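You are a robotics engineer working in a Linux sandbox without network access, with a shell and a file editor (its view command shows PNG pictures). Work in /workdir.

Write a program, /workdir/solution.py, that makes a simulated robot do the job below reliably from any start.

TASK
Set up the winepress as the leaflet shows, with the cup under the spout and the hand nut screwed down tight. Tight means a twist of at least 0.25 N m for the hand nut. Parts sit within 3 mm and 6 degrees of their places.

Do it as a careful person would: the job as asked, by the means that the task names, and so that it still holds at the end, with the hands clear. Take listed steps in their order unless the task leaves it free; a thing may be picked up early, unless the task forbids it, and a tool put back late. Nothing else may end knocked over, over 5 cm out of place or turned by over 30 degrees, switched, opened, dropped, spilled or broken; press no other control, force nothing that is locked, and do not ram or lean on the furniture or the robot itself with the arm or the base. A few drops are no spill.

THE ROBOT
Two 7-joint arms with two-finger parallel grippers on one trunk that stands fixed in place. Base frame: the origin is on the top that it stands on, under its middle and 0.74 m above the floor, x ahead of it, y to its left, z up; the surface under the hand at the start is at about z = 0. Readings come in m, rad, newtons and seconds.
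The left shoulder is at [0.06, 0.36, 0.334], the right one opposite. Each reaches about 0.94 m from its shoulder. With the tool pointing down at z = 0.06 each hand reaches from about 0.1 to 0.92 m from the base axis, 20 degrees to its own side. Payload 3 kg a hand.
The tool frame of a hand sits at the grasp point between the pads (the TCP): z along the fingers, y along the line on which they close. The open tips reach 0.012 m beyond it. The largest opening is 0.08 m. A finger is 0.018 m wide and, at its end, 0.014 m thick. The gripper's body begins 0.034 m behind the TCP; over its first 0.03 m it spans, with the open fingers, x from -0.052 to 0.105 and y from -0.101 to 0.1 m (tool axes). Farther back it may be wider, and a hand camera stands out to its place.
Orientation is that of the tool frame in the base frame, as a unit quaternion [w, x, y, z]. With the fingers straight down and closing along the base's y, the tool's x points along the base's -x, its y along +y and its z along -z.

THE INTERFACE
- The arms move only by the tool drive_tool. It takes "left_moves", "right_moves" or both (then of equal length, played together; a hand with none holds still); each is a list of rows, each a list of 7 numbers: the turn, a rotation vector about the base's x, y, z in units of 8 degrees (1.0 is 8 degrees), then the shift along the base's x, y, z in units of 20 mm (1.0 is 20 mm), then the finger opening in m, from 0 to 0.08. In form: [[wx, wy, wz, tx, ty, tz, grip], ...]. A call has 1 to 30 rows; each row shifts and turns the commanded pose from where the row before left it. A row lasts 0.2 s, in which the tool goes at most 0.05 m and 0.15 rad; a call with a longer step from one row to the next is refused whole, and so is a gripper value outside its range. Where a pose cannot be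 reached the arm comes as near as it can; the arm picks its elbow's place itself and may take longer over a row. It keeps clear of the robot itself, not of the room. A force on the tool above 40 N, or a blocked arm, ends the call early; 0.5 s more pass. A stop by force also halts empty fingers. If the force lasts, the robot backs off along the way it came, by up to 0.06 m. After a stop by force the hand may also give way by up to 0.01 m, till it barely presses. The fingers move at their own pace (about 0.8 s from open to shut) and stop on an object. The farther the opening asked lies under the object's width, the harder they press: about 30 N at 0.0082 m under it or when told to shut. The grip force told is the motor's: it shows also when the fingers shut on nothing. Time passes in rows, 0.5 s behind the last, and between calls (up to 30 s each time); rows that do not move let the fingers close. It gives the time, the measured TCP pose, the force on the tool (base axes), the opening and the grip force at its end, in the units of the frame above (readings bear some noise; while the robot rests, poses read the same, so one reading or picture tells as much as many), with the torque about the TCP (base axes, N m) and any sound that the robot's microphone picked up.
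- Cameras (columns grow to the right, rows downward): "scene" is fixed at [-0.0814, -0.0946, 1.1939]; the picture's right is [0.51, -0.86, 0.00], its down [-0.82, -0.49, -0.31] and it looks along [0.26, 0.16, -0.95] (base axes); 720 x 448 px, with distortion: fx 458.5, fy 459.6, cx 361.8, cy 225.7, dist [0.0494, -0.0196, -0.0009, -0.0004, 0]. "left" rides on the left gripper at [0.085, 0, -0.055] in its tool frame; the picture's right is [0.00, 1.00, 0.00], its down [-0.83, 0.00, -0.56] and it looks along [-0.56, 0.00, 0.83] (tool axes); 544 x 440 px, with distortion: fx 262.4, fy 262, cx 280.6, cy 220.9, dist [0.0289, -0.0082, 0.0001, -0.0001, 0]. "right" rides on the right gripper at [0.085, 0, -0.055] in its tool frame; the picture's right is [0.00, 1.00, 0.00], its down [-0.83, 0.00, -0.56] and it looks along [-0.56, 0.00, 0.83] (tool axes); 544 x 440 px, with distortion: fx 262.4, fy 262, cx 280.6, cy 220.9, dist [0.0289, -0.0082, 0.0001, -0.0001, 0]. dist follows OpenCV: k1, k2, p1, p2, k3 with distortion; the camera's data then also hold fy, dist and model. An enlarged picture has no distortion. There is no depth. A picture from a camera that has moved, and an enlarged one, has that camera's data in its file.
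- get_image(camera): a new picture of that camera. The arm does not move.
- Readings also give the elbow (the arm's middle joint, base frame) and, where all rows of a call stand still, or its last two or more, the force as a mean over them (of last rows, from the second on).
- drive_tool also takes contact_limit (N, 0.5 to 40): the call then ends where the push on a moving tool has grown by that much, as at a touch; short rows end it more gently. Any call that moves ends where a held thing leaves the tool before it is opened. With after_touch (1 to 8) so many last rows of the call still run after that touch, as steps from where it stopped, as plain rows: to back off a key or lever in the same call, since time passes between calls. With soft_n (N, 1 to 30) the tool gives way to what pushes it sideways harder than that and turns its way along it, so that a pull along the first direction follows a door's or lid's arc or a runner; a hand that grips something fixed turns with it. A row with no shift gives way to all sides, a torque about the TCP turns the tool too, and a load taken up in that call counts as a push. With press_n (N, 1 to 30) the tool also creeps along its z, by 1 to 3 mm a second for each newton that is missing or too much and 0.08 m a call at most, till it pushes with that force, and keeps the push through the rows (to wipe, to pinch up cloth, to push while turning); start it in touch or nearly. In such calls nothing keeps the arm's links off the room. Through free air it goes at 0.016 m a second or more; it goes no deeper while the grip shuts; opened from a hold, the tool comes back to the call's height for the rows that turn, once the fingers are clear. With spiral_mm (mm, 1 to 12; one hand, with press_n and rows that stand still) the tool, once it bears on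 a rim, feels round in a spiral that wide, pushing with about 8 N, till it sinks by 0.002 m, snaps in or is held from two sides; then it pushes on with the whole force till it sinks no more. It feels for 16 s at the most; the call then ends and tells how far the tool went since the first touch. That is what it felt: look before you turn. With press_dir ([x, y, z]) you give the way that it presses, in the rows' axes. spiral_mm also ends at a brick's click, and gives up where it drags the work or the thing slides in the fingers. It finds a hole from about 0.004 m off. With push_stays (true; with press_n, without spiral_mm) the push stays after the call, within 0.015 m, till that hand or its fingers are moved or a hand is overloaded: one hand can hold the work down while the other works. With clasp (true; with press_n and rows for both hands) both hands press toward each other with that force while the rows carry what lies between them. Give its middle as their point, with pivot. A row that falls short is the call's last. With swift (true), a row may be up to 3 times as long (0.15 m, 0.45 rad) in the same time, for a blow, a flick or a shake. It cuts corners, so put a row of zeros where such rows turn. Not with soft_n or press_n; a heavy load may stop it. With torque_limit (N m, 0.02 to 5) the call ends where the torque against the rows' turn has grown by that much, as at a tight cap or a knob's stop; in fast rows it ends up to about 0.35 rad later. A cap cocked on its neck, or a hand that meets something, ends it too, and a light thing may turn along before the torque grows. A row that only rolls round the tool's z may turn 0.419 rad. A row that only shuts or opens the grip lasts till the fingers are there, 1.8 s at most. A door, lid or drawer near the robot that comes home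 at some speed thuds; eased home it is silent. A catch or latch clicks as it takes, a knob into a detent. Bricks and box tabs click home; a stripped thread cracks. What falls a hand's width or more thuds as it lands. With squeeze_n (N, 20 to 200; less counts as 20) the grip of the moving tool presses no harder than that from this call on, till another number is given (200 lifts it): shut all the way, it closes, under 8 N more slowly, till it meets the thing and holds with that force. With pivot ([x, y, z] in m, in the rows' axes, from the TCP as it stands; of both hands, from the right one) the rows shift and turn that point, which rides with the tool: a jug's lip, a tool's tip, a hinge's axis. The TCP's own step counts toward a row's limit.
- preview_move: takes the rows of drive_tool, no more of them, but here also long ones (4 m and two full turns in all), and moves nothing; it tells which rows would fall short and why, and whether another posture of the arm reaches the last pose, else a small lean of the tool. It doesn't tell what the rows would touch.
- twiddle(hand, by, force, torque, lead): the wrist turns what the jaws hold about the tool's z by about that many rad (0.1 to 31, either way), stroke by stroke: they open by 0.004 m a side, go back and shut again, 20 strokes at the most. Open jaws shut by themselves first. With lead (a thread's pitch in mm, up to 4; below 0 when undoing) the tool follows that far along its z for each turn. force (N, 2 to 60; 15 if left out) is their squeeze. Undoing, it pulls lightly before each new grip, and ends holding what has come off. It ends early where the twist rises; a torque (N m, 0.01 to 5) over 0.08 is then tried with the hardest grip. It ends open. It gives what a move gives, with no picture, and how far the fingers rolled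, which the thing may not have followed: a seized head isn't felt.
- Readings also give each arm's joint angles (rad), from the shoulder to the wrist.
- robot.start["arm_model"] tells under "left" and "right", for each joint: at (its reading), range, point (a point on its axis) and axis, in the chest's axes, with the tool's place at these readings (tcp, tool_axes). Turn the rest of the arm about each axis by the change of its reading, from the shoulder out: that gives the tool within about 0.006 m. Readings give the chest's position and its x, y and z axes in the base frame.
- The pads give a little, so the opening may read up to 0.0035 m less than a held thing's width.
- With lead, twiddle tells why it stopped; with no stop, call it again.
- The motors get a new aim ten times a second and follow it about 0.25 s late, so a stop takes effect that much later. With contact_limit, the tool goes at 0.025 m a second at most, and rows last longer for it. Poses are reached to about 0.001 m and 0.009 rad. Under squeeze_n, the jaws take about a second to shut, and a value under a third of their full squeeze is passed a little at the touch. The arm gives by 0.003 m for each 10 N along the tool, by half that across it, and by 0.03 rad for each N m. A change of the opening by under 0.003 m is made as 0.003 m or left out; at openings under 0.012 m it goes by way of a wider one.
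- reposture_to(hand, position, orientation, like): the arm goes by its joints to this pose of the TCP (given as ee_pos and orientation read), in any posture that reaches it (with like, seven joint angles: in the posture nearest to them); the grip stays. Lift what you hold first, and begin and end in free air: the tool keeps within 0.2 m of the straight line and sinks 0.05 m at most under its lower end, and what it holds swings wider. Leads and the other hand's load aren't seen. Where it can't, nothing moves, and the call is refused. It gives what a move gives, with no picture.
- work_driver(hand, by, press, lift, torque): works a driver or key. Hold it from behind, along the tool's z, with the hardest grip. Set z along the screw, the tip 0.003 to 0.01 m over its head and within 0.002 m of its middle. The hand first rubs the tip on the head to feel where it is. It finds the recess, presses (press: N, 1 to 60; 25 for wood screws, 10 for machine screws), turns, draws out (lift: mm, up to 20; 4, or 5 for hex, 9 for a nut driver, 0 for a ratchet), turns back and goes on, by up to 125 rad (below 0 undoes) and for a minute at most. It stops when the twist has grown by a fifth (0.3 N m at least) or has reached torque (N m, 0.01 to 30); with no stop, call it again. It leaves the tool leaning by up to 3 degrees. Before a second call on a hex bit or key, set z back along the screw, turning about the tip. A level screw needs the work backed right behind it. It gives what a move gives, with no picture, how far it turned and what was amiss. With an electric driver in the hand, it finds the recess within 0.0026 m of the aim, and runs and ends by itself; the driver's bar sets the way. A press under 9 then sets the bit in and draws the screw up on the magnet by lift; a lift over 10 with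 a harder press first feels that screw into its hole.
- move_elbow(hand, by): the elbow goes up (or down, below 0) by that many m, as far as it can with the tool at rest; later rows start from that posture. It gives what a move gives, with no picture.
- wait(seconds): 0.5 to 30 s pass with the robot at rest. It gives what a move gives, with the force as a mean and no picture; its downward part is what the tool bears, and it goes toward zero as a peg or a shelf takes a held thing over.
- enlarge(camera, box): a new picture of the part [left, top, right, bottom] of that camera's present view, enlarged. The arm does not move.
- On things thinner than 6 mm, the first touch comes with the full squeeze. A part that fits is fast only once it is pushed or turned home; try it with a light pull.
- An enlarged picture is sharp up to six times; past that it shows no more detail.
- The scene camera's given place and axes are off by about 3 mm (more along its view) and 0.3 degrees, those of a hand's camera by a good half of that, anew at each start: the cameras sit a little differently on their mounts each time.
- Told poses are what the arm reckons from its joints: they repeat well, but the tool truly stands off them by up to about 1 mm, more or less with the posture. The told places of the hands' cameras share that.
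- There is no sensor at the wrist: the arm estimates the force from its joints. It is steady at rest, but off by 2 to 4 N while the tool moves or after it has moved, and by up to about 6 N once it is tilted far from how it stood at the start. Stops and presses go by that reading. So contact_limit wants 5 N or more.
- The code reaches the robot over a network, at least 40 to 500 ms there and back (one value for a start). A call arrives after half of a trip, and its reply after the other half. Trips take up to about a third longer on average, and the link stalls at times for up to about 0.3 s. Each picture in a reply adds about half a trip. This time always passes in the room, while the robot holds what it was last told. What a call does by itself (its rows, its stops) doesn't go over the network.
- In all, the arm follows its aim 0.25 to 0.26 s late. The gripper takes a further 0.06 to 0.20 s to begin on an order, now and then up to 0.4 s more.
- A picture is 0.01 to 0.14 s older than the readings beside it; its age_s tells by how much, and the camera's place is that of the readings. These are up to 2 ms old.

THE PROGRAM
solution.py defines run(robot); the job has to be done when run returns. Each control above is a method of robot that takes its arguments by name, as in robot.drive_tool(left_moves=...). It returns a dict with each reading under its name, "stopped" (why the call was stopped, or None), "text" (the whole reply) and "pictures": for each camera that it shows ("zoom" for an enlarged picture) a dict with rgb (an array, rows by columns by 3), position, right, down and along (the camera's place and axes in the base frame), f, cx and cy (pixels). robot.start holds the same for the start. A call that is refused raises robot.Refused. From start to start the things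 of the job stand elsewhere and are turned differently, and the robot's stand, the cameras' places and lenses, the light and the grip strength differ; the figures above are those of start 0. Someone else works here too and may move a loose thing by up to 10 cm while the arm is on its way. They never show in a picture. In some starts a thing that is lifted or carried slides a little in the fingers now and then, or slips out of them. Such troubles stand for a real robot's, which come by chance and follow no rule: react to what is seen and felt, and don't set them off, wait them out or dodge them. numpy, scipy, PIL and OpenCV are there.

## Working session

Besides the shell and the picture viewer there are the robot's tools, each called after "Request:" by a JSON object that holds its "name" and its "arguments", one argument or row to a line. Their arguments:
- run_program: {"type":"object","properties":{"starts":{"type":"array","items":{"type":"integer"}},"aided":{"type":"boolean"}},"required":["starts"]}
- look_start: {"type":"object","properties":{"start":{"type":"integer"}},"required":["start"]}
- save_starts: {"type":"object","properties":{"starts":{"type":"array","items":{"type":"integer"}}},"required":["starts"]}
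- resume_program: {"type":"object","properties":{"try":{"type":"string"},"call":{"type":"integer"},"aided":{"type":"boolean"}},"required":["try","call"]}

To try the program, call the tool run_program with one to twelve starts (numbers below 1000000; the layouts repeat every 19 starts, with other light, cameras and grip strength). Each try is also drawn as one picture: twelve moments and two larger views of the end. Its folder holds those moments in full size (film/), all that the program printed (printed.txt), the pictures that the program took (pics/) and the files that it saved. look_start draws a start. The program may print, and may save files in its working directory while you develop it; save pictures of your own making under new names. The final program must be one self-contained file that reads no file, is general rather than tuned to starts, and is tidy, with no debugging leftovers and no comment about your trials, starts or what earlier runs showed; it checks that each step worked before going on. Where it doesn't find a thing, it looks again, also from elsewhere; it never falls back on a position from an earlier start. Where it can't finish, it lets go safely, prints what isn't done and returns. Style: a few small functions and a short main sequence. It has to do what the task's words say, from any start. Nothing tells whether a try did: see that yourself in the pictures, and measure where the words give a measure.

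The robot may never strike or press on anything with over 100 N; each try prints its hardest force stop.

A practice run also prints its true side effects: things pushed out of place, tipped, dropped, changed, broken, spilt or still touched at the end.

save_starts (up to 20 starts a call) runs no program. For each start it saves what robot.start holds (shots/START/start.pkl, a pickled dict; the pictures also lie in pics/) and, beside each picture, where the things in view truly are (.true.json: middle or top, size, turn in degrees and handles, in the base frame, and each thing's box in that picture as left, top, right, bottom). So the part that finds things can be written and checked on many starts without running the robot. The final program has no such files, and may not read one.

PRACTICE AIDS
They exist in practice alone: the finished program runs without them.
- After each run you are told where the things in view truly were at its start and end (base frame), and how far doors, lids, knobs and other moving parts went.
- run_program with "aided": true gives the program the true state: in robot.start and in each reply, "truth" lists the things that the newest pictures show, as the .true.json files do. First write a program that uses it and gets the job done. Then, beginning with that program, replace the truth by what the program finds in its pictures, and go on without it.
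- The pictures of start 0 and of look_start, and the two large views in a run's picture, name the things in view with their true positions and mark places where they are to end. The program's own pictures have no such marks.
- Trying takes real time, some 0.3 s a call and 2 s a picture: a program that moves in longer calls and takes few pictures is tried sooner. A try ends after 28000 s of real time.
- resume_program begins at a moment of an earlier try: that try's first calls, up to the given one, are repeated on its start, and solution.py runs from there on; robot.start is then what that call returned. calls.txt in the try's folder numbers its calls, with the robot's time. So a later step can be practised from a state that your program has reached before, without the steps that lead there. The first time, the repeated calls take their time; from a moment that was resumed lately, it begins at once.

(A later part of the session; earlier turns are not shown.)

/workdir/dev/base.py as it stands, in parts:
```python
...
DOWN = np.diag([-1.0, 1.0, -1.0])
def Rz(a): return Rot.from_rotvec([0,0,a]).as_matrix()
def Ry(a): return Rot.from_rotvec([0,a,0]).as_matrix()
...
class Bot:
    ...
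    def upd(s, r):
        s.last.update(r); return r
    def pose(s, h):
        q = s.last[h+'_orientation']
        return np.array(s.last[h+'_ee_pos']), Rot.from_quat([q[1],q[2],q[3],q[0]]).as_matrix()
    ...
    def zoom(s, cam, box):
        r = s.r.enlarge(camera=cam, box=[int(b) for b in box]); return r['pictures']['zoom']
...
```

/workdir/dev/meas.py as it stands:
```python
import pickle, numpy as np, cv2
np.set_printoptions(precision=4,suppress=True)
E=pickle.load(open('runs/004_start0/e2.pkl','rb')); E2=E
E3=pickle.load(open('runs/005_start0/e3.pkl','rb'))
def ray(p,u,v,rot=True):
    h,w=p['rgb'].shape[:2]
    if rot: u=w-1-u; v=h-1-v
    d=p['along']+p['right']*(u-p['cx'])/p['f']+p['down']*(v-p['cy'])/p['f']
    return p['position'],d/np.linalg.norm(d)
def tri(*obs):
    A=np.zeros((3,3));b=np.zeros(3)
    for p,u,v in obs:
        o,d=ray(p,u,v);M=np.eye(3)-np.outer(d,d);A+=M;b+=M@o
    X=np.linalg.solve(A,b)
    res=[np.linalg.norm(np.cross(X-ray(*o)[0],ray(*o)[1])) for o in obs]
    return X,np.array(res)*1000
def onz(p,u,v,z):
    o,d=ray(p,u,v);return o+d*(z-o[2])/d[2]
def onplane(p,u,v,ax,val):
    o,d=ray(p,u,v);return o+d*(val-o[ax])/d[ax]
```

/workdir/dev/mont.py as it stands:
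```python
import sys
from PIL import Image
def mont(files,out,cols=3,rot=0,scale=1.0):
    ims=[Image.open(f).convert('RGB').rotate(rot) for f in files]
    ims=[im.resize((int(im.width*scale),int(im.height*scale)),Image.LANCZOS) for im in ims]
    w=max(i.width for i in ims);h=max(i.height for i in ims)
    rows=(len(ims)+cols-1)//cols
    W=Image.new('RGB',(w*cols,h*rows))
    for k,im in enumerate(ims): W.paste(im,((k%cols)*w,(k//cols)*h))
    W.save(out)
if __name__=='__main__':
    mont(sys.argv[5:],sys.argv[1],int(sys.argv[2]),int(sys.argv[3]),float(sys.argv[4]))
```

```bash
cd /workdir && python3 - <<'EOF'
exec(open('/workdir/dev/meas.py').read())
def loc(X,c,yaw):
    a=np.radians(yaw);d=X-np.array([c[0],c[1],0])
    return np.round(1000*np.array([d[0]*np.cos(a)+d[1]*np.sin(a),-d[0]*np.sin(a)+d[1]*np.cos(a),d[2]]),1)
T,O1,O2=E['hb_top'],E['hb_o1'],E['hb_o2']
c=(0.395,0.409);y=-84
def s(n,*o):
    X,r=tri(*o);print(n,loc(X,c,y),r.round(1))
s('corner R',(T,511,333),(O1,534,313))
s('corner L',(T,27,332),(O1,3,318))
s('handle top FR',(T,332,247),(O1,334,197))
s('handle top FL',(T,206,247),(O1,203,200))
s('handle top BR',(T,332,193),(O1,328,160))
s('handle top BL',(T,206,193),(O1,207,161))
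s('handle sh FR',(T,341,245),(O1,341,212))
s('handle sh FL',(T,197,245),(O1,194,215))
s('cleat top FR out',(T,457,317),(O1,471,281))
s('cleat top FR in',(T,434,317),(O1,444,281))
s('cleat top BR out',(T,457,235),(O1,456,215))
s('cleat bot FR in',(T,421,315),(O1,434,295))
s('cleat top FL out',(T,81,317),(O1,66,286))
s('cleat top FL in',(T,104,317),(O1,92,286))
s('cleat bot FL in',(T,118,315),(O1,103,298))
for n,u,v in [('notchL',236,333),('notchR',304,333),('notchT',270,309),('arc',270,102),('cR',511,333),('cL',27,332)]:
    print(n,loc(onz(T,u,v,0.012),c,y))
T,O1=E['bl_top'],E['bl_o1'];c=(0.313,-0.257);y=-47
for u,v in [(39,176),(39,268),(505,176),(505,268),(74,222),(190,222),(355,222),(471,222)]:
    print('blk top',loc(onz(T,u,v,0.026),c,y))
s('notch floor',(T,85,268),(O1,80,237))
s('notch floor',(T,183,268),(O1,182,237))
s('notch floor',(T,361,268),(O1,362,237))
s('notch floor',(T,460,268),(O1,463,237))
s('top',(T,39,268),(O1,33,229))
s('top',(T,190,268),(O1,187,229))
T,O1=E['pl_top'],E['pl_o1']
print('plate r',np.linalg.norm(onz(T,79,218,0.007)-onz(T,451,218,0.007))/2,'boss',np.linalg.norm(onz(T,182,218,0.021)-onz(T,347,218,0.021))/2,'hole',np.linalg.norm(onz(T,225,218,0.021)-onz(T,305,218,0.021))/2)
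print(tri((T,265,218),(O1,270,189)),tri((T,265,218),(O1,270,236)))
T=E['wa_top']
for a,b in [(162,362),(206,317),(213,310),(229,294),(236,287)]:print('washer',np.linalg.norm(onz(T,a,214,0.015)-onz(T,b,214,0.015))/2)
print(tri((T,262,214),(E['wa_o1'],263,209)),tri((T,262,214),(E['wa_o1'],263,214)))
T=E['nu_top']
for a,b in [(141,386),(220,307),(223,304),(123,404)]:print('nut',np.linalg.norm(onz(T,a,222,0.024)-onz(T,b,222,0.024))/2)
T=E3['pr_top2']
for a,b,z in [(110,338,0.245),(136,311,0.247)]:print('spindle',np.linalg.norm(onz(T,a,203,z)-onz(T,b,203,z))/2)
T=E3['pr_top']
for a,b,z in [(76,453,0.165),(98,429,0.165),(116,414,0.142)]:print('basket',np.linalg.norm(onz(T,a,216,z)-onz(T,b,216,z))/2)
T=E3['pr_top3']
print('ring',np.linalg.norm(onz(T,210,248,.012)-onz(T,340,248,.012))/2)
print('pomace',onplane(E3['pr_o1'],266,222,1,0.0507-0.0075),onplane(E3['pr_o1'],266,155,1,0.0507+0.069))
EOF
```

```text
corner R [ 66.4 -29.2  14. ] [0. 0.]
corner L [-65.2 -28.8  13.6] [0.2 0.2]
handle top FR [17.  -5.3 31.1] [0.4 0.4]
handle top FL [-15.4  -5.3  30.4] [0. 0.]
handle top BR [16.7  8.4 30.6] [0.1 0.1]
handle top BL [-15.2   8.5  30.7] [0.2 0.2]
handle sh FR [19.5 -4.9 25. ] [0.2 0.2]
handle sh FL [-18.2  -4.9  24.4] [0. 0.]
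cleat top FR out [ 50.4 -24.2  20.6] [0. 0.]
cleat top FR in [ 44.  -24.1  20.7] [0.2 0.2]
cleat top BR out [50.4 -2.4 20.6] [0. 0.]
cleat bot FR in [ 42.  -24.2  15. ] [0.2 0.2]
cleat top FL out [-49.1 -24.   20.2] [0.2 0.2]
cleat top FL in [-42.9 -24.1  20.1] [0.3 0.3]
cleat bot FL in [-40.5 -24.1  15.1] [0.2 0.2]
notchL [ -8.5 -29.4  12. ]
notchR [ 10.2 -29.4  12. ]
notchT [  0.9 -22.8  12. ]
arc [ 0.9 34.  12. ]
cR [ 66.9 -29.5  12. ]
cL [-65.8 -29.   12. ]
blk top [-51.   10.1  26. ]
blk top [-51.1  -9.7  26. ]
blk top [49.2  9.9 26. ]
blk top [49.2 -9.8 26. ]
blk top [-43.5   0.2  26. ]
blk top [-18.5   0.2  26. ]
blk top [16.9  0.1 26. ]
blk top [41.9  0.1 26. ]
notch floor [-41.4  -9.8  22.9] [0.3 0.3]
notch floor [-19.9  -9.8  23. ] [0.4 0.4]
notch floor [18.6 -9.9 23.1] [0.1 0.1]
notch floor [40.  -9.9 23.1] [0.1 0.1]
top [-50.7  -9.6  26.2] [0.3 0.3]
top [-18.4  -9.7  26.3] [0.2 0.2]
plate r 0.04291599576019477 boss 0.017993164976837877 hole 0.008723925879768836
(array([0.5033, 0.2337, 0.0225]), array([0.0354, 0.0354])) (array([0.5033, 0.2336, 0.006 ]), array([0.1164, 0.1164]))
washer 0.018019511766734355
washer 0.010000896051646668
washer 0.008739521459086637
washer 0.005856379982483194
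washer 0.004595005739818267
(array([0.5075, 0.4111, 0.0166]), array([0.0207, 0.0207])) (array([0.5075, 0.4112, 0.0152]), array([0.0166, 0.0166]))
nut 0.02400116389433587
nut 0.008522861849601679
nut 0.007935078266051748
nut 0.027527866030598685
spindle 0.007935869246915717
spindle 0.006007805457530174
basket 0.07663874525826475
basket 0.06728786277369583
basket 0.06674416828172593
ring 0.033165059573559905
pomace [0.3949 0.0432 0.1417] [0.3945 0.1197 0.1382]
```

```bash
cd /workdir && cat >> dev/base.py <<'EOF'
def yawlean(R):
    y=R[:,1]; psi=np.arctan2(-y[0],y[1]); z=Rz(-psi)@R[:,2]
    return psi, np.arctan2(-z[0],-z[2])
def RR(psi,th=0): return Rz(psi)@Ry(th)@DOWN
def goy(b,h,p,psi,th=0,**kw):
    """move with unwrapped yaw"""
    p0,R0=b.pose(h); y0,t0=yawlean(R0)
    prev=b.__dict__.setdefault('psi',{'left':0,'right':0})[h]
    y0=prev+(y0-prev+np.pi)%(2*np.pi)-np.pi
    n=int(max(1,np.ceil(np.linalg.norm(p-p0)/0.04),np.ceil(np.hypot(psi-y0,th-t0)/0.13)))
    rows=[];Rp=R0
    for i in range(1,n+1):
        R=RR(y0+(psi-y0)*i/n,t0+(th-t0)*i/n)
        rows.append([float(x) for x in [*(Rot.from_matrix(R@Rp.T).as_rotvec()/np.radians(8)),*((p-p0)/n/0.02),b.grip[h]]]);Rp=R
    for i in range(0,len(rows),30):
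        r=b.upd(b.r.drive_tool(**{h+'_moves':rows[i:i+30]},**kw))
        if r['stopped']: print('STOP',r['stopped']);break
    b.psi[h]=psi
    p1,R1=b.pose(h)
    print('goy',h,np.round(p,4),np.round(np.degrees([psi,th])),'err',np.round((p1-p)*1000,1),round(np.degrees(Rot.from_matrix(R1@RR(psi,th).T).magnitude()),1),'F',r[h+'_contact_force'],'q',r[h+'_joint angles'],'t',r['t'])
    return r
def grip(b,h,w,**kw):
    b.grip[h]=w
    r=b.upd(b.r.drive_tool(**{h+'_moves':[[0,0,0,0,0,0,w]]},**kw))
    print('grip',w,r[h+'_grip_width'],r[h+'_finger_force'],r['stopped'],r['t'])
    return r
def truth(b,name=None):
    r=b.r.get_image(camera='scene')
    t=r['truth']; t=t['things'] if isinstance(t,dict) and 'things' in t else t
    return t
EOF
cat > dev/e4.py <<'EOF'
def run(robot):
    b = Bot(robot); out={}
    D=np.radians
    A=np.array
    print(robot.start['truth'])
    C=A([0.3947,0.0507,0])
    r=robot.preview_move(left_moves=[[0,0,0,-17,-8,-17,0.08],[0,0,20,0,0,0,0.08]])
    print(r)
    r=robot.preview_move(left_moves=[[0,0,0,0,0,-5,0.08]])
    print(r)
    goy(b,'left',A([0.35,0.5,0.42]),0)
    def shot(n,h):
        out[n]=b.zoom(h,[0,0,544,440]); out[n]['tool']=b.pose(h)
    # cup
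    h='right'
    goy(b,h,A([0.642,0.068,0.32]),D(90),D(-25))
    goy(b,h,A([0.642,0.068,0.12]),D(90),D(-25)); shot('cup_h',h)
    goy(b,h,A([0.642,0.068,0.029]),D(90),D(-25),contact_limit=8)
    grip(b,h,0.0,squeeze_n=20)
    goy(b,h,A([0.642,0.068,0.10]),D(90),D(-25)); shot('cup_in',h)
    goy(b,h,A([0.6,-0.16,0.10]),D(90),D(-25))
    goy(b,h,A([0.3947,-0.15,0.10]),D(90),D(-25))
    goy(b,h,A([0.3947,-0.15,0.044]),D(90),D(-25),contact_limit=8); shot('cup_pre',h)
    goy(b,h,A([0.3947,-0.0957,0.044]),D(90),D(-25),contact_limit=8); shot('cup_pre2',h)
    goy(b,h,A([0.3947,-0.0957,0.038]),D(90),D(-25),contact_limit=5)
    grip(b,h,0.08,squeeze_n=200)
    goy(b,h,A([0.3947,-0.15,0.10]),D(90),D(-25)); shot('cup_post',h)
    goy(b,h,A([0.35,-0.45,0.40]),0,0)
    # half boards
    h='left'
    for k,(c,yaw,slot,s) in enumerate([((0.395,0.409),-84,-90,1),((0.229,0.327),-199,-270,-1)]):
        o=A([*c,0])-Rz(D(yaw))@A([0,0.0345,0]); g=A([0.014*s,0.0335,0.029]); dy=0 if s>0 else 180
        p=o+Rz(D(yaw))@g
        b.grip[h]=0.04
        goy(b,h,p+[0,0,0.25],D(yaw+dy),D(30))
        goy(b,h,p+[0,0,0.08],D(yaw+dy),D(30)); shot(f'hb{k}_h',h)
        goy(b,h,p,D(yaw+dy),D(30),contact_limit=8); shot(f'hb{k}_g',h)
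        grip(b,h,0.0)
        goy(b,h,p+[0,0,0.28],D(yaw+dy),D(30)); shot(f'hb{k}_in',h)
        q=C+Rz(D(slot))@g+[0,0,0.140]; side=Rz(D(slot))@A([0,0.02,0])
        goy(b,h,q+side+[0,0,0.14],D(slot+dy),D(30))
        goy(b,h,q+side+[0,0,0.032],D(slot+dy),D(30))
        goy(b,h,q+[0,0,0.032],D(slot+dy),D(30),contact_limit=6); shot(f'hb{k}_pre',h)
        r=goy(b,h,q+[0,0,-0.005],D(slot+dy),D(30),contact_limit=6); shot(f'hb{k}_down',h)
        print(r['text'])
        grip(b,h,0.018)
        goy(b,h,q+Rz(D(slot+dy))@A([0.02,0,0.035]),D(slot+dy),D(30),contact_limit=6); 
        goy(b,h,q+Rz(D(slot+dy))@A([0.02,0,0.14]),D(slot+dy),D(30)); shot(f'hb{k}_post',h)
    print(truth(b))
    pickle.dump(out,open('e4.pkl','wb'))
EOF
cat dev/base.py dev/e4.py > solution.py
```

```text
(no output)
```

Request:
{"name": "run_program", "arguments": {
  "starts": [0],
  "aided": true
}}

```text
start 0: the program ran to its end; ended at 105 s after 58 calls; force stops 0; side effects: none; picture: runs/006_start0/film.png
truly, at the start (base frame, m): half board middle [0.229, 0.327, 0.015], turned 161.0 degrees; notched block middle [0.237, -0.387, 0.013], turned 15.0 degrees; notched block middle [0.174, -0.176, 0.013], turned -133.0 degrees; half board middle [0.395, 0.409, 0.015], turned -84.0 degrees; notched block middle [0.186, -0.008, 0.013], turned -121.0 degrees; notched block middle [0.313, -0.257, 0.013], turned -47.0 degrees; pressure plate middle [0.501, 0.234, 0.011], turned -69.0 degrees; thick washer middle [0.505, 0.411, 0.012], turned -87.0 degrees; enamel cup middle [0.642, 0.068, 0.02], turned 127.0 degrees; hand nut middle [0.183, 0.176, 0.012], turned -128.0 degrees; peg rest middle [0.505, 0.411, 0.007], turned -87.0 degrees; leaflet middle [0.694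, 0.404, 0.133], turned -86.0 degrees
truly, at the end (base frame, m): half board middle [0.361, 0.05, 0.155], turned 90.0 degrees; notched block middle [0.237, -0.387, 0.013], turned 15.0 degrees; notched block middle [0.174, -0.176, 0.013], turned -133.0 degrees; half board middle [0.43, 0.051, 0.155], turned -90.0 degrees; notched block middle [0.186, -0.008, 0.013], turned -121.0 degrees; notched block middle [0.313, -0.257, 0.013], turned -47.0 degrees; pressure plate middle [0.501, 0.234, 0.011], turned -69.0 degrees; thick washer middle [0.505, 0.411, 0.012], turned -87.0 degrees; enamel cup middle [0.395, -0.096, 0.032], turned 127.0 degrees; hand nut middle [0.183, 0.176, 0.012], turned -128.0 degrees
0.182]
left_contact_force: [-0.5, -3.7, 2.3]
left_ft_torque: [0.26, -0.06, -0.12]
left_grip_width: 0.0135
left_finger_force: 29.9
left_joint angles: [1.098, 0.175, -0.166, 2.278, -0.305, 1.138, -0.452]
left_elbow: [0.1339, 0.2461, 0.6311]
right_ee_pos: [0.3498, -0.4501, 0.3993]
right_orientation: [0.003, 0.0, 1.0, -0.002]
right_contact_force: [1.0, 0.3, -1.0]
right_ft_torque: [-0.03, 0.16, 0.1]
right_grip_width: 0.08
right_finger_force: 0.0
right_joint angles: [-0.894, -0.935, 0.442, 2.604, 0.354, 1.429, -0.672]
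right_elbow: [-0.0441, -0.1741, 0.5811]
left joints allow a turn about the tool's z of: [3.142, -2.618]
chest position: [-0.0001, 0.0001, 0.3342]
chest axes: [[1.0, 0.0, 0.0], [0.0, 1.0, 0.0], [0.0, 0.0, 1.0]]
stopped in row 1 (left hand): the force on the tool changed by as much as was asked; the commanded pose now lies on the row's line, as far along as the tool got
grip 0.018 0.0175 0.1 None 99.8
goy left [0.3612 0.0167 0.204 ] [-90.  30.] err [ 0.1  0.9 -0. ] 0.3 F [-0.5, -1.7, 0.4] q [1.105, 0.154, -0.147, 2.197, -0.286, 1.248, -0.463] t 102.3
goy left [0.3612 0.0167 0.309 ] [-90.  30.] err [0.7 0.  0.1] 0.3 F [1.4, -3.3, 0.3] q [1.094, 0.014, -0.122, 2.084, -0.284, 1.494, -0.513] t 103.8
[{'name': 'half board', 'centre': [0.361, 0.05, 0.155], 'size': [0.133, 0.064, 0.03], 'yaw': 90.0, 'tilt': 0, 'foot_top_z': [0.14, 0.17]}, {'name': 'notched block', 'centre': [0.174, -0.176, 0.013], 'size': [0.1, 0.02, 0.026], 'yaw': -133.0, 'tilt': 0, 'foot_top_z': [0.0, 0.026]}, {'name': 'half board', 'centre': [0.43, 0.051, 0.155], 'size': [0.133, 0.064, 0.03], 'yaw': -90.0, 'tilt': 0, 'foot_top_z': [0.14, 0.17]}, {'name': 'notched block', 'centre': [0.186, -0.008, 0.013], 'size': [0.1, 0.02, 0.026], 'yaw': -121.0, 'tilt': 0, 'foot_top_z': [0.0, 0.026]}, {'name': 'notched block', 'centre': [0.313, -0.257, 0.013], 'size': [0.1, 0.02, 0.026], 'yaw': -47.0, 'tilt': 0, 'foot_top_z': [0.0, 0.026]}, {'name': 'pressure plate', 'centre': [0.501, 0.234, 0.011], 'size': [0.086, 0.086, 0.021], 'yaw': -69.0, 'tilt': 0, 'foot_top_z': [0.0, 0.021]}, {'name': 'thick washer', 'centre': [0.505, 0.411, 0.012], 'size': [0.036, 0.036, 0.007], 'yaw': -87.0, 'tilt': 0, 'foot_top_z': [0.008, 0.015]}, {'name': 'enamel cup', 'centre': [0.395, -0.096, 0.032], 'size': [0.058, 0.058, 0.04], 'yaw': 127.0, 'tilt':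 0, 'foot_top_z': [0.012, 0.052]}, {'name': 'hand nut', 'centre': [0.183, 0.176, 0.012], 'size': [0.057, 0.051, 0.024], 'yaw': -128.0, 'tilt': 0, 'foot_top_z': [0.0, 0.024]}]
```

```bash
cd /workdir && tail -n +2 runs/006_start0/printed.txt | cut -c1-900 | grep -v "^right_\|^chest\|^left_\|^\[{"; python3 dev/mont.py my/m.png 3 180 1 $(ls runs/006_start0/pics/*zoom.png | sed -n '1p;2p;4p;6p;7p;8p;9p;14p;17p')
```

```text
{'stopped': None, 'text': 'left hand would fall short: row 1, 2 (row 1: joint 4 at its end (1 is at the shoulder); short by 0.275 m and 0.0 rad; no clear posture reaches the last pose from here; it does with the tool turned by [0.471, 0.227, 0.0] rad about the base axes)', 'left hand would fall short': 'row 1, 2 (row 1: joint 4 at its end (1 is at the shoulder); short by 0.275 m and 0.0 rad; no clear posture reaches the last pose from here; it does with the tool turned by [0.471, 0.227, 0.0] rad about the base axes)', 'truth': [{'name': 'half board', 'centre': [0.229, 0.327, 0.015], 'size': [0.133, 0.064, 0.03], 'yaw': 161.0, 'tilt': 0, 'foot_top_z': [0.0, 0.03]}, {'name': 'notched block', 'centre': [0.237, -0.387, 0.013], 'size': [0.1, 0.02, 0.026], 'yaw': 15.0, 'tilt': 0, 'foot_top_z': [0.0, 0.026]}, {'name': 'notched block', 'centre': [0.174, -0.176, 0.013], 'size': [0.1, 0.02, 0.026]
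{'stopped': None, 'text': 'every row is in reach', 'every row is in reach': '', 'truth': [{'name': 'half board', 'centre': [0.229, 0.327, 0.015], 'size': [0.133, 0.064, 0.03], 'yaw': 161.0, 'tilt': 0, 'foot_top_z': [0.0, 0.03]}, {'name': 'notched block', 'centre': [0.237, -0.387, 0.013], 'size': [0.1, 0.02, 0.026], 'yaw': 15.0, 'tilt': 0, 'foot_top_z': [0.0, 0.026]}, {'name': 'notched block', 'centre': [0.174, -0.176, 0.013], 'size': [0.1, 0.02, 0.026], 'yaw': -133.0, 'tilt': 0, 'foot_top_z': [0.0, 0.026]}, {'name': 'half board', 'centre': [0.395, 0.409, 0.015], 'size': [0.133, 0.064, 0.03], 'yaw': -84.0, 'tilt': 0, 'foot_top_z': [0.0, 0.03]}, {'name': 'notched block', 'centre': [0.186, -0.008, 0.013], 'size': [0.1, 0.02, 0.026], 'yaw': -121.0, 'tilt': 0, 'foot_top_z': [0.0, 0.026]}, {'name': 'notched block', 'centre': [0.313, -0.257, 0.013], 'size': [0.1, 0.02, 0.026], 'yaw': -47.0, 'ti
goy left [0.35 0.5  0.42] [0. 0.] err [ 0.  -0.2 -0.2] 0.0 F [1.8, -1.5, -0.3] q [-0.155, -0.785, -0.222, 2.522, -0.159, 1.395, -0.286] t 3.3
goy right [0.642 0.068 0.32 ] [ 90. -25.] err [1.1 0.6 0.9] 0.3 F [1.1, -0.4, 0.9] q [0.34, 0.449, 0.269, 1.583, 0.319, 0.909, -1.176] t 6.7
goy right [0.642 0.068 0.12 ] [ 90. -25.] err [-0.2 -1.  -0.3] 0.4 F [1.6, 1.0, -0.2] q [0.358, 0.723, 0.271, 1.684, 0.375, 0.55, -1.325] t 8.8
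goy right [0.642 0.068 0.029] [ 90. -25.] err [-0.2  0.3  0.2] 0.2 F [0.2, 0.7, -0.2] q [0.354, 0.916, 0.288, 1.611, 0.363, 0.442, -1.379] t 13.9
grip 0.0 0.0572 17.4 None 15.7
goy right [0.642 0.068 0.1  ] [ 90. -25.] err [-0.1 -0.3 -0.4] 0.1 F [2.2, -0.6, -2.1] q [0.342, 0.766, 0.29, 1.672, 0.351, 0.525, -1.328] t 17.0
goy right [ 0.6  -0.16  0.1 ] [ 90. -25.] err [-0.4  0.  -0.1] 0.2 F [1.1, 1.0, -1.1] q [-0.101, 0.468, 0.407, 2.182, 0.559, 0.471, -1.808] t 19.7
goy right [ 0.3947 -0.15    0.1   ] [ 90. -25.] err [1.  1.1 1. ] 0.1 F [1.2, -0.8, 0.4] q [-0.216, 0.103, 0.787, 2.721, 1.223, 0.311, -2.183] t 22.5
goy right [ 0.3947 -0.15    0.044 ] [ 90. -25.] err [-1.1 -0.6 -0.6] 0.1 F [1.6, -1.3, -0.9] q [-0.176, 0.382, 0.744, 2.623, 1.452, 0.122, -2.505] t 26.5
goy right [ 0.3947 -0.0957  0.044 ] [ 90. -25.] err [ 0.  -0.1 -0.4] 0.1 F [0.7, 0.9, -1.6] q [-0.068, 0.454, 0.764, 2.541, 1.438, 0.047, -2.4] t 30.2
STOP stopped in row 1 (right hand): the force on the tool changed by as much as was asked; the commanded pose now lies on the row's line, as far along as the tool got
goy right [ 0.3947 -0.0957  0.038 ] [ 90. -25.] err [-0.2 -0.5  2.6] 0.2 F [0.4, 0.8, -0.6] q [-0.073, 0.469, 0.768, 2.534, 1.456, 0.038, -2.423] t 32.2
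grip 0.08 0.08 0.0 None 33.8
goy right [ 0.3947 -0.15    0.1   ] [ 90. -25.] err [ 0.7 -0.1  0.6] 0.4 F [0.9, -0.4, -2.8] q [-0.154, 0.098, 0.721, 2.721, 1.229, 0.325, -2.196] t 36.1
goy right [ 0.35 -0.45  0.4 ] [0. 0.] err [-1.2 -0.7 -0.4] 0.4 F [0.8, 0.5, -0.2] q [-0.899, -0.939, 0.442, 2.602, 0.358, 1.431, -0.672] t 40.2
goy left [0.3955 0.395  0.279 ] [-84.  30.] err [-0.2  0.9 -0.1] 0.2 F [0.4, -2.3, 0.6] q [0.206, -0.518, -0.07, 2.74, -0.6, 1.143, -1.002] t 44.2
goy left [0.3955 0.395  0.109 ] [-84.  30.] err [-0.3 -0.1  0.3] 0.2 F [0.9, -1.4, 0.3] q [0.119, -0.028, -0.077, 2.798, -0.913, 0.681, -0.614] t 46.1
goy left [0.3955 0.395  0.029 ] [-84.  30.] err [-0.3 -0.6  0.2] 0.3 F [1.1, -0.9, 2.7] q [0.117, 0.279, -0.112, 2.7, -1.178, 0.539, -0.319] t 50.8
grip 0.0 0.0135 30.0 None 52.9
goy left [0.3955 0.395  0.309 ] [-84.  30.] err [-0.9  0.6  0.1] 0.1 F [0.7, -3.2, -1.1] q [0.188, -0.571, -0.04, 2.704, -0.565, 1.215, -1.052] t 55.3
goy left [0.4482 0.0367 0.309 ] [-90.  30.] err [ 1.1 -1.3  0.1] 0.3 F [1.6, -1.9, -0.5] q [0.482, 0.14, 0.363, 1.941, -0.386, 1.496, -0.607] t 58.8
goy left [0.4482 0.0367 0.201 ] [-90.  30.] err [ 0.2  1.1 -0.2] 0.5 F [-0.2, -4.3, 0.2] q [0.485, 0.274, 0.347, 2.058, -0.463, 1.272, -0.49] t 60.3
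goy left [0.4282 0.0367 0.201 ] [-90.  30.] err [-0.1 -0.1  0.6] 0.0 F [2.0, -2.5, 0.0] q [0.492, 0.237, 0.365, 2.105, -0.436, 1.264, -0.48] t 62.0
STOP stopped in row 1 (left hand): the force on the tool changed by as much as was asked; the commanded pose now lies on the row's line, as far along as the tool got
goy left [0.4282 0.0367 0.164 ] [-90.  30.] err [0.1 0.1 5. ] 0.2 F [-0.2, -3.0, 2.2] q [0.496, 0.297, 0.354, 2.117, -0.468, 1.206, -0.442] t 65.2
t: 65.2
left joints allow a turn about the tool's z of: [3.491, -2.618]
stopped in row 1 (left hand): the force on the tool changed by as much as was asked; the commanded pose now lies on the row's line, as far along as the tool got
grip 0.018 0.0175 0.0 None 67.1
goy left [0.4282 0.0167 0.204 ] [-90.  30.] err [-0.4 -0.2 -0.5] 0.1 F [0.0, -3.7, 0.0] q [0.513, 0.278, 0.374, 2.044, -0.435, 1.299, -0.459] t 69.6
goy left [0.4282 0.0167 0.309 ] [-90.  30.] err [0.  0.2 0.8] 0.5 F [0.0, -3.5, -1.2] q [0.506, 0.134, 0.391, 1.944, -0.372, 1.504, -0.559] t 71.2
goy left [0.2426 0.3234 0.279 ] [-19.  30.] err [-0.8 -0.8 -0.6] 0.4 F [0.1, -1.7, -0.1] q [0.18, -0.782, 0.065, 2.861, -0.007, 1.58, -0.113] t 74.8
goy left [0.2426 0.3234 0.109 ] [-19.  30.] err [ 1.   0.1 -0.1] 0.5 F [0.0, -0.6, 0.9] q [0.155, -0.255, 0.091, 3.028, -0.035, 0.895, -0.065] t 76.7
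goy left [0.2426 0.3234 0.029 ] [-19.  30.] err [0.2 0.2 0.2] 0.3 F [1.5, -0.9, -0.3] q [0.129, 0.14, 0.073, 2.99, -0.138, 0.534, 0.01] t 81.4
grip 0.0 0.0135 30.1 None 83.5
goy left [0.2426 0.3234 0.309 ] [-19.  30.] err [ 0.3 -0.7  1.3] 0.4 F [-0.5, -0.6, -2.0] q [0.681, -0.876, -0.387, 2.786, -0.215, 1.717, 0.199] t 87.3
goy left [0.3412 0.0367 0.309 ] [-90.  30.] err [-0.8  0.5 -0.5] 0.2 F [-0.8, -2.9, 0.1] q [1.161, -0.068, -0.173, 2.183, -0.291, 1.485, -0.487] t 91.5
goy left [0.3412 0.0367 0.201 ] [-90.  30.] err [ 0.4 -0.1 -0.6] 0.2 F [-1.2, -3.0, 0.6] q [1.129, 0.089, -0.161, 2.295, -0.295, 1.218, -0.438] t 93.0
goy left [0.3612 0.0367 0.201 ] [-90.  30.] err [-0.1  0.5  0.3] 0.1 F [-0.1, -1.4, -2.0] q [1.108, 0.112, -0.173, 2.264, -0.304, 1.213, -0.468] t 94.7
STOP stopped in row 1 (left hand): the force on the tool changed by as much as was asked; the commanded pose now lies on the row's line, as far along as the tool got
goy left [0.3612 0.0367 0.164 ] [-90.  30.] err [ 0.5 -0.6  4.9] 0.3 F [-0.5, -3.7, 2.3] q [1.098, 0.175, -0.166, 2.278, -0.305, 1.138, -0.452] t 97.9
t: 97.9
left joints allow a turn about the tool's z of: [3.142, -2.618]
stopped in row 1 (left hand): the force on the tool changed by as much as was asked; the commanded pose now lies on the row's line, as far along as the tool got
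grip 0.018 0.0175 0.1 None 99.8
goy left [0.3612 0.0167 0.204 ] [-90.  30.] err [ 0.1  0.9 -0. ] 0.3 F [-0.5, -1.7, 0.4] q [1.105, 0.154, -0.147, 2.197, -0.286, 1.248, -0.463] t 102.3
goy left [0.3612 0.0167 0.309 ] [-90.  30.] err [0.7 0.  0.1] 0.3 F [1.4, -3.3, 0.3] q [1.094, 0.014, -0.122, 2.084, -0.284, 1.494, -0.513] t 103.8
```

View /workdir/my/m.png

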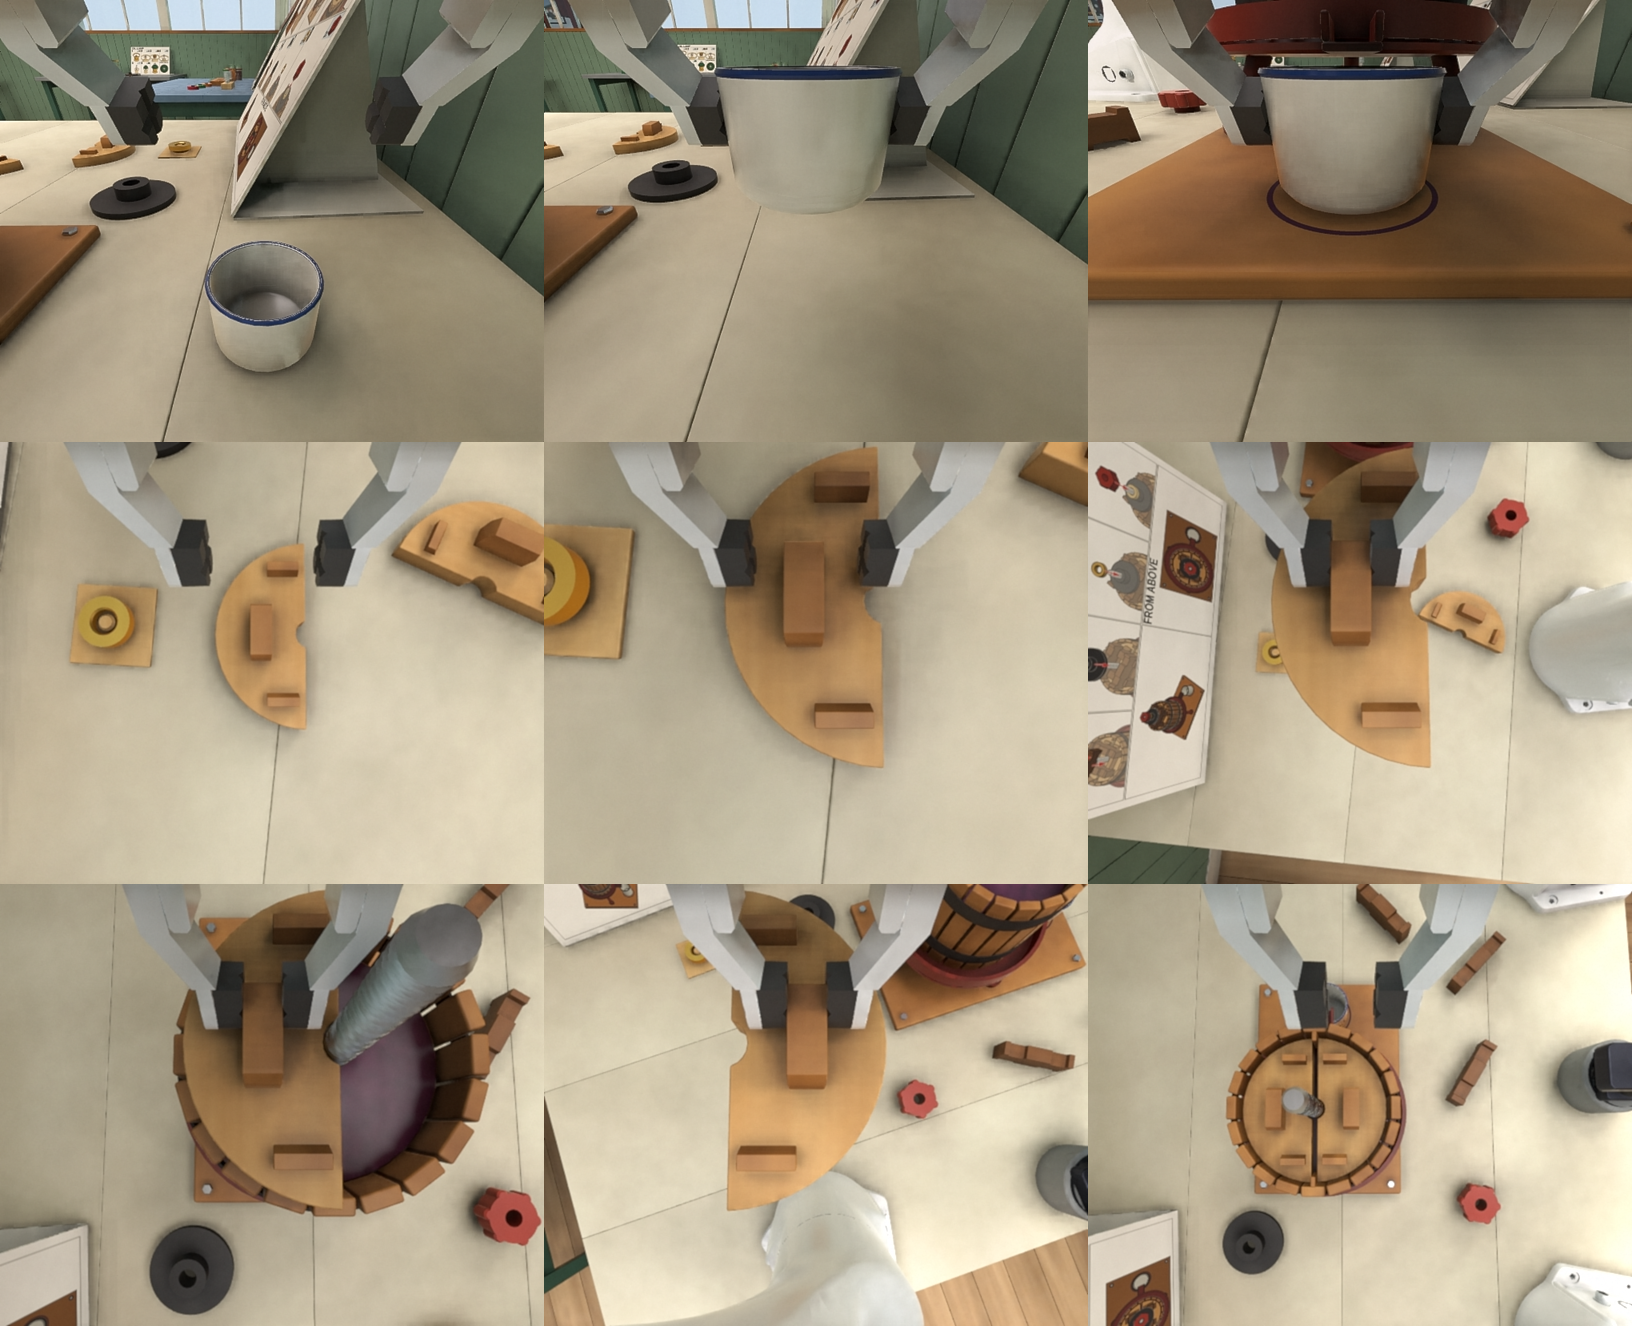

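```bash
cd /workdir && tail -4 runs/006_start0/calls.txt; cat > dev/e5.py <<'EOF'
def run(robot):
    b = Bot(robot); out={}
    b.upd(robot.wait(seconds=0.5))
    b.psi={'left':-1.57,'right':0}
    D=np.radians
    A=np.array
    C=A([0.3947,0.0507,0])
    goy(b,'left',A([0.35,0.5,0.42]),0)
    def shot(n,h):
        out[n]=b.zoom(h,[0,0,544,440]); out[n]['tool']=b.pose(h)
    def tr(h,name):
        r=robot.get_image(camera=h)
        for t in r['truth']:
            if name in t['name'] and t['centre'][2]>0.05: print('   TRUTH',t['name'],t['centre'],t['yaw'],t['tilt'],t['foot_top_z'])
    h='right'
    for k,(c,yaw,slot,psi,g,z) in enumerate([((0.237,-0.387),15,(0,0.03),0,(0.0505,0,0.0265),0.152),((0.313,-0.257),-47,(0,-0.03),0,(0.0505,0,0.0265),0.152),
            ((0.174,-0.176),47,(0.03,0),90,(0.04,0,0.021),0.172),((0.186,-0.008),59,(-0.03,0),90,(0.04,0,0.021),0.172)]):
        p=A([*c,0])+Rz(D(yaw))@A(g)
        b.grip[h]=0.045
        goy(b,h,p+[0,0,0.27],D(yaw))
        goy(b,h,p+[0,0,0.08],D(yaw)); shot(f'bl{k}_h',h)
        goy(b,h,p,D(yaw),contact_limit=8)
        grip(b,h,0.0)
        goy(b,h,p+[0,0,0.28],D(yaw)); shot(f'bl{k}_in',h); tr(h,'block')
        q=C+[*slot,z]+Rz(D(psi))@A(g)
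        goy(b,h,q+[0,0,0.12],D(psi))
        goy(b,h,q+[0,0,0.025],D(psi)); shot(f'bl{k}_pre',h); tr(h,'block')
        r=goy(b,h,q+[0,0,-0.002],D(psi),contact_limit=5); shot(f'bl{k}_down',h)
        grip(b,h,0.025)
        goy(b,h,q+A([0,0,0.03]),D(psi),contact_limit=6); 
        goy(b,h,q+A([0,0,0.14]),D(psi)); shot(f'bl{k}_post',h); tr(h,'block')
    goy(b,h,A([0.35,-0.45,0.40]),0,0)
    h='left'
    for n,c,yaw,gz,foot,z,w in [('plate',(0.501,0.234),-45,0.020,0,0.198,0.06),('washer',(0.505,0.411),-45,0.017,0.008,0.219,0.06)]:
        p=A([*c,gz]); b.grip[h]=w
        goy(b,h,p+[0,0,0.28],D(yaw))
        goy(b,h,p+[0,0,0.08],D(yaw)); shot(f'{n}_h',h)
        goy(b,h,p,D(yaw),contact_limit=8)
        grip(b,h,0.0)
        goy(b,h,p+[0,0,0.29],D(yaw)); shot(f'{n}_in',h); tr(h,n)
        q=C+[0,0,z+gz-foot]
        goy(b,h,C+[0,0,0.30],D(-45))
        goy(b,h,C+[0,0,0.247+0.006+gz-foot],D(-45)); shot(f'{n}_pre',h); tr(h,n)
        r=goy(b,h,q+[0,0,-0.002],D(-45),contact_limit=5); shot(f'{n}_down',h); tr(h,n)
        grip(b,h,0.05)
        goy(b,h,C+A([0,0,0.33]),D(-45)); shot(f'{n}_post',h); tr(h,n)
    p=A([0.183,0.176,0.017]); yaw=-128+30+60; b.grip[h]=0.08;n='nut'
    goy(b,h,p+[0,0,0.30],D(-68))
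    goy(b,h,p+[0,0,0.08],D(-68)); shot(f'{n}_h',h)
    goy(b,h,p,D(-68),contact_limit=8)
    grip(b,h,0.0)
    goy(b,h,p+[0,0,0.29],D(-68)); shot(f'{n}_in',h); tr(h,n)
    goy(b,h,C+[0,0,0.30],D(-45))
    goy(b,h,C+[0,0,0.247+0.006+0.017],D(-45)); shot(f'{n}_pre',h); tr(h,n)
    r=goy(b,h,C+[0,0,0.24],D(-45),contact_limit=5); shot(f'{n}_down',h); tr(h,n)
    print(r['text'])
    robot.wait(seconds=0.5)
    pickle.dump(out,open('e5.pkl','wb'))
EOF
cat dev/base.py dev/e5.py > solution.py
```

```text
55 102.3 s drive_tool
56 103.8 s drive_tool
57 104.2 s enlarge
58 104.8 s get_image
```

Request:
{"name": "resume_program", "arguments": {
  "try": "006_start0",
  "call": 56,
  "aided": true
}}

```text
start 0: the program ran to its end; ended at 301 s after 133 calls; force stops 0; side effects: none; picture: runs/007_start0/film.png
truly, at the start (base frame, m): half board middle [0.229, 0.327, 0.015], turned 161.0 degrees; notched block middle [0.237, -0.387, 0.013], turned 15.0 degrees; notched block middle [0.174, -0.176, 0.013], turned -133.0 degrees; half board middle [0.395, 0.409, 0.015], turned -84.0 degrees; notched block middle [0.186, -0.008, 0.013], turned -121.0 degrees; notched block middle [0.313, -0.257, 0.013], turned -47.0 degrees; pressure plate middle [0.501, 0.234, 0.011], turned -69.0 degrees; thick washer middle [0.505, 0.411, 0.012], turned -87.0 degrees; enamel cup middle [0.642, 0.068, 0.02], turned 127.0 degrees; hand nut middle [0.183, 0.176, 0.012], turned -128.0 degrees; peg rest middle [0.505, 0.411, 0.007], turned -87.0 degrees; leaflet middle [0.694, 0.404, 0.133], turned -86.0 degrees
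truly, at the end (base frame, m): half board middle [0.361, 0.05, 0.155], turned 90.0 degrees; notched block middle [0.237, -0.387, 0.013], turned 15.0 degrees; notched block middle [0.424, 0.049, 0.184], turned -90.0 degrees; half board middle [0.43, 0.05, 0.155], turned -90.0 degrees; notched block middle [0.365, 0.049, 0.184], turned -90.0 degrees; notched block middle [0.394, 0.019, 0.167], turned 0.0 degrees; pressure plate middle [0.394, 0.05, 0.207], turned -70.0 degrees; thick washer middle [0.394, 0.051, 0.221], turned -88.0 degrees; enamel cup middle [0.395, -0.096, 0.032], turned 127.0 degrees
, 0.051, 0.235] -88.0 1 [0.231, 0.239]
grip 0.05 0.0503 0.0 None 278.0
goy left [0.3947 0.0507 0.33  ] [-45.   0.] err [-0.5  0.9  0.4] 0.3 F [-0.1, -2.0, -1.2] q [1.101, -0.29, -0.337, 2.374, -0.113, 1.047, 0.047] t 279.5
   TRUTH thick washer [0.394, 0.051, 0.221] -88.0 3 [0.217, 0.226]
goy left [0.183 0.176 0.317] [-68.   0.] err [ 0.9 -0.6 -0.4] 0.3 F [0.2, -2.5, -0.1] q [1.155, -1.182, -0.164, 2.974, -0.152, 1.346, -0.058] t 283.0
goy left [0.183 0.176 0.097] [-68.   0.] err [  0.6  -1.2 145.9] 0.1 F [0.0, -1.2, 1.3] q [0.019, -1.719, 1.014, 3.033, 1.03, 1.778, -1.077] t 285.7
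goy left [0.183 0.176 0.017] [-68.   0.] err [  1.   -2.2 222.7] 0.1 F [-0.6, -1.6, 2.5] q [0.017, -1.724, 1.031, 3.035, 1.047, 1.78, -1.079] t 287.4
grip 0.0 0.0 23.2 None 289.2
goy left [0.183 0.176 0.307] [-68.   0.] err [0.4 0.5 0.6] 0.6 F [0.1, -1.5, -1.4] q [0.04, -1.564, 0.735, 2.93, 0.756, 1.717, -1.002] t 290.5
goy left [0.3947 0.0507 0.3   ] [-45.   0.] err [-0.6 -0.4 -0.1] 0.4 F [-1.3, -1.4, -0.5] q [-0.735, -1.021, 1.239, 2.334, 0.951, 1.415, -0.752] t 293.9
goy left [0.3947 0.0507 0.27  ] [-45.   0.] err [ 0.1  0.2 -0.5] 0.3 F [0.4, -2.1, 0.0] q [-0.745, -1.028, 1.304, 2.372, 1.005, 1.358, -0.773] t 295.0
STOP stopped in row 1 (left hand): the force on the tool changed by as much as was asked; the commanded pose now lies on the row's line, as far along as the tool got
goy left [0.3947 0.0507 0.24  ] [-45.   0.] err [ 0.2 -0.2 18.9] 0.3 F [-2.3, 0.4, 1.1] q [-0.75, -1.021, 1.33, 2.382, 1.019, 1.333, -0.775] t 297.9
t: 297.9
left_ee_pos: [0.3949, 0.0505, 0.2589]
left_orientation: [-0.002, 0.382, 0.924, 0.001]
left_contact_force: [-2.3, 0.4, 1.1]
left_ft_torque: [0.05, -0.12, 0.0]
left_grip_width: 0.0
left_finger_force: 22.9
left_joint angles: [-0.75, -1.021, 1.33, 2.382, 1.019, 1.333, -0.775]
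left_elbow: [-0.075, 0.125, 0.5158]
right_ee_pos: [0.3503, -0.4506, 0.3995]
right_orientation: [0.003, -0.002, 1.0, 0.001]
right_contact_force: [0.9, 0.1, 0.1]
right_ft_torque: [0.19, -0.01, -0.07]
right_grip_width: 0.0247
right_finger_force: 0.1
right_joint angles: [-0.702, -0.874, 0.302, 2.609, 0.239, 1.386, -0.552]
right_elbow: [-0.071, -0.217, 0.597]
left joints allow a turn about the tool's z of: [3.316, -0.698]
chest position: [-0.0001, 0.0001, 0.3342]
chest axes: [[1.0, 0.0, 0.0], [0.0, 1.0, 0.0], [0.0, 0.0, 1.0]]
stopped in row 1 (left hand): the force on the tool changed by as much as was asked; the commanded pose now lies on the row's line, as far along as the tool got
```

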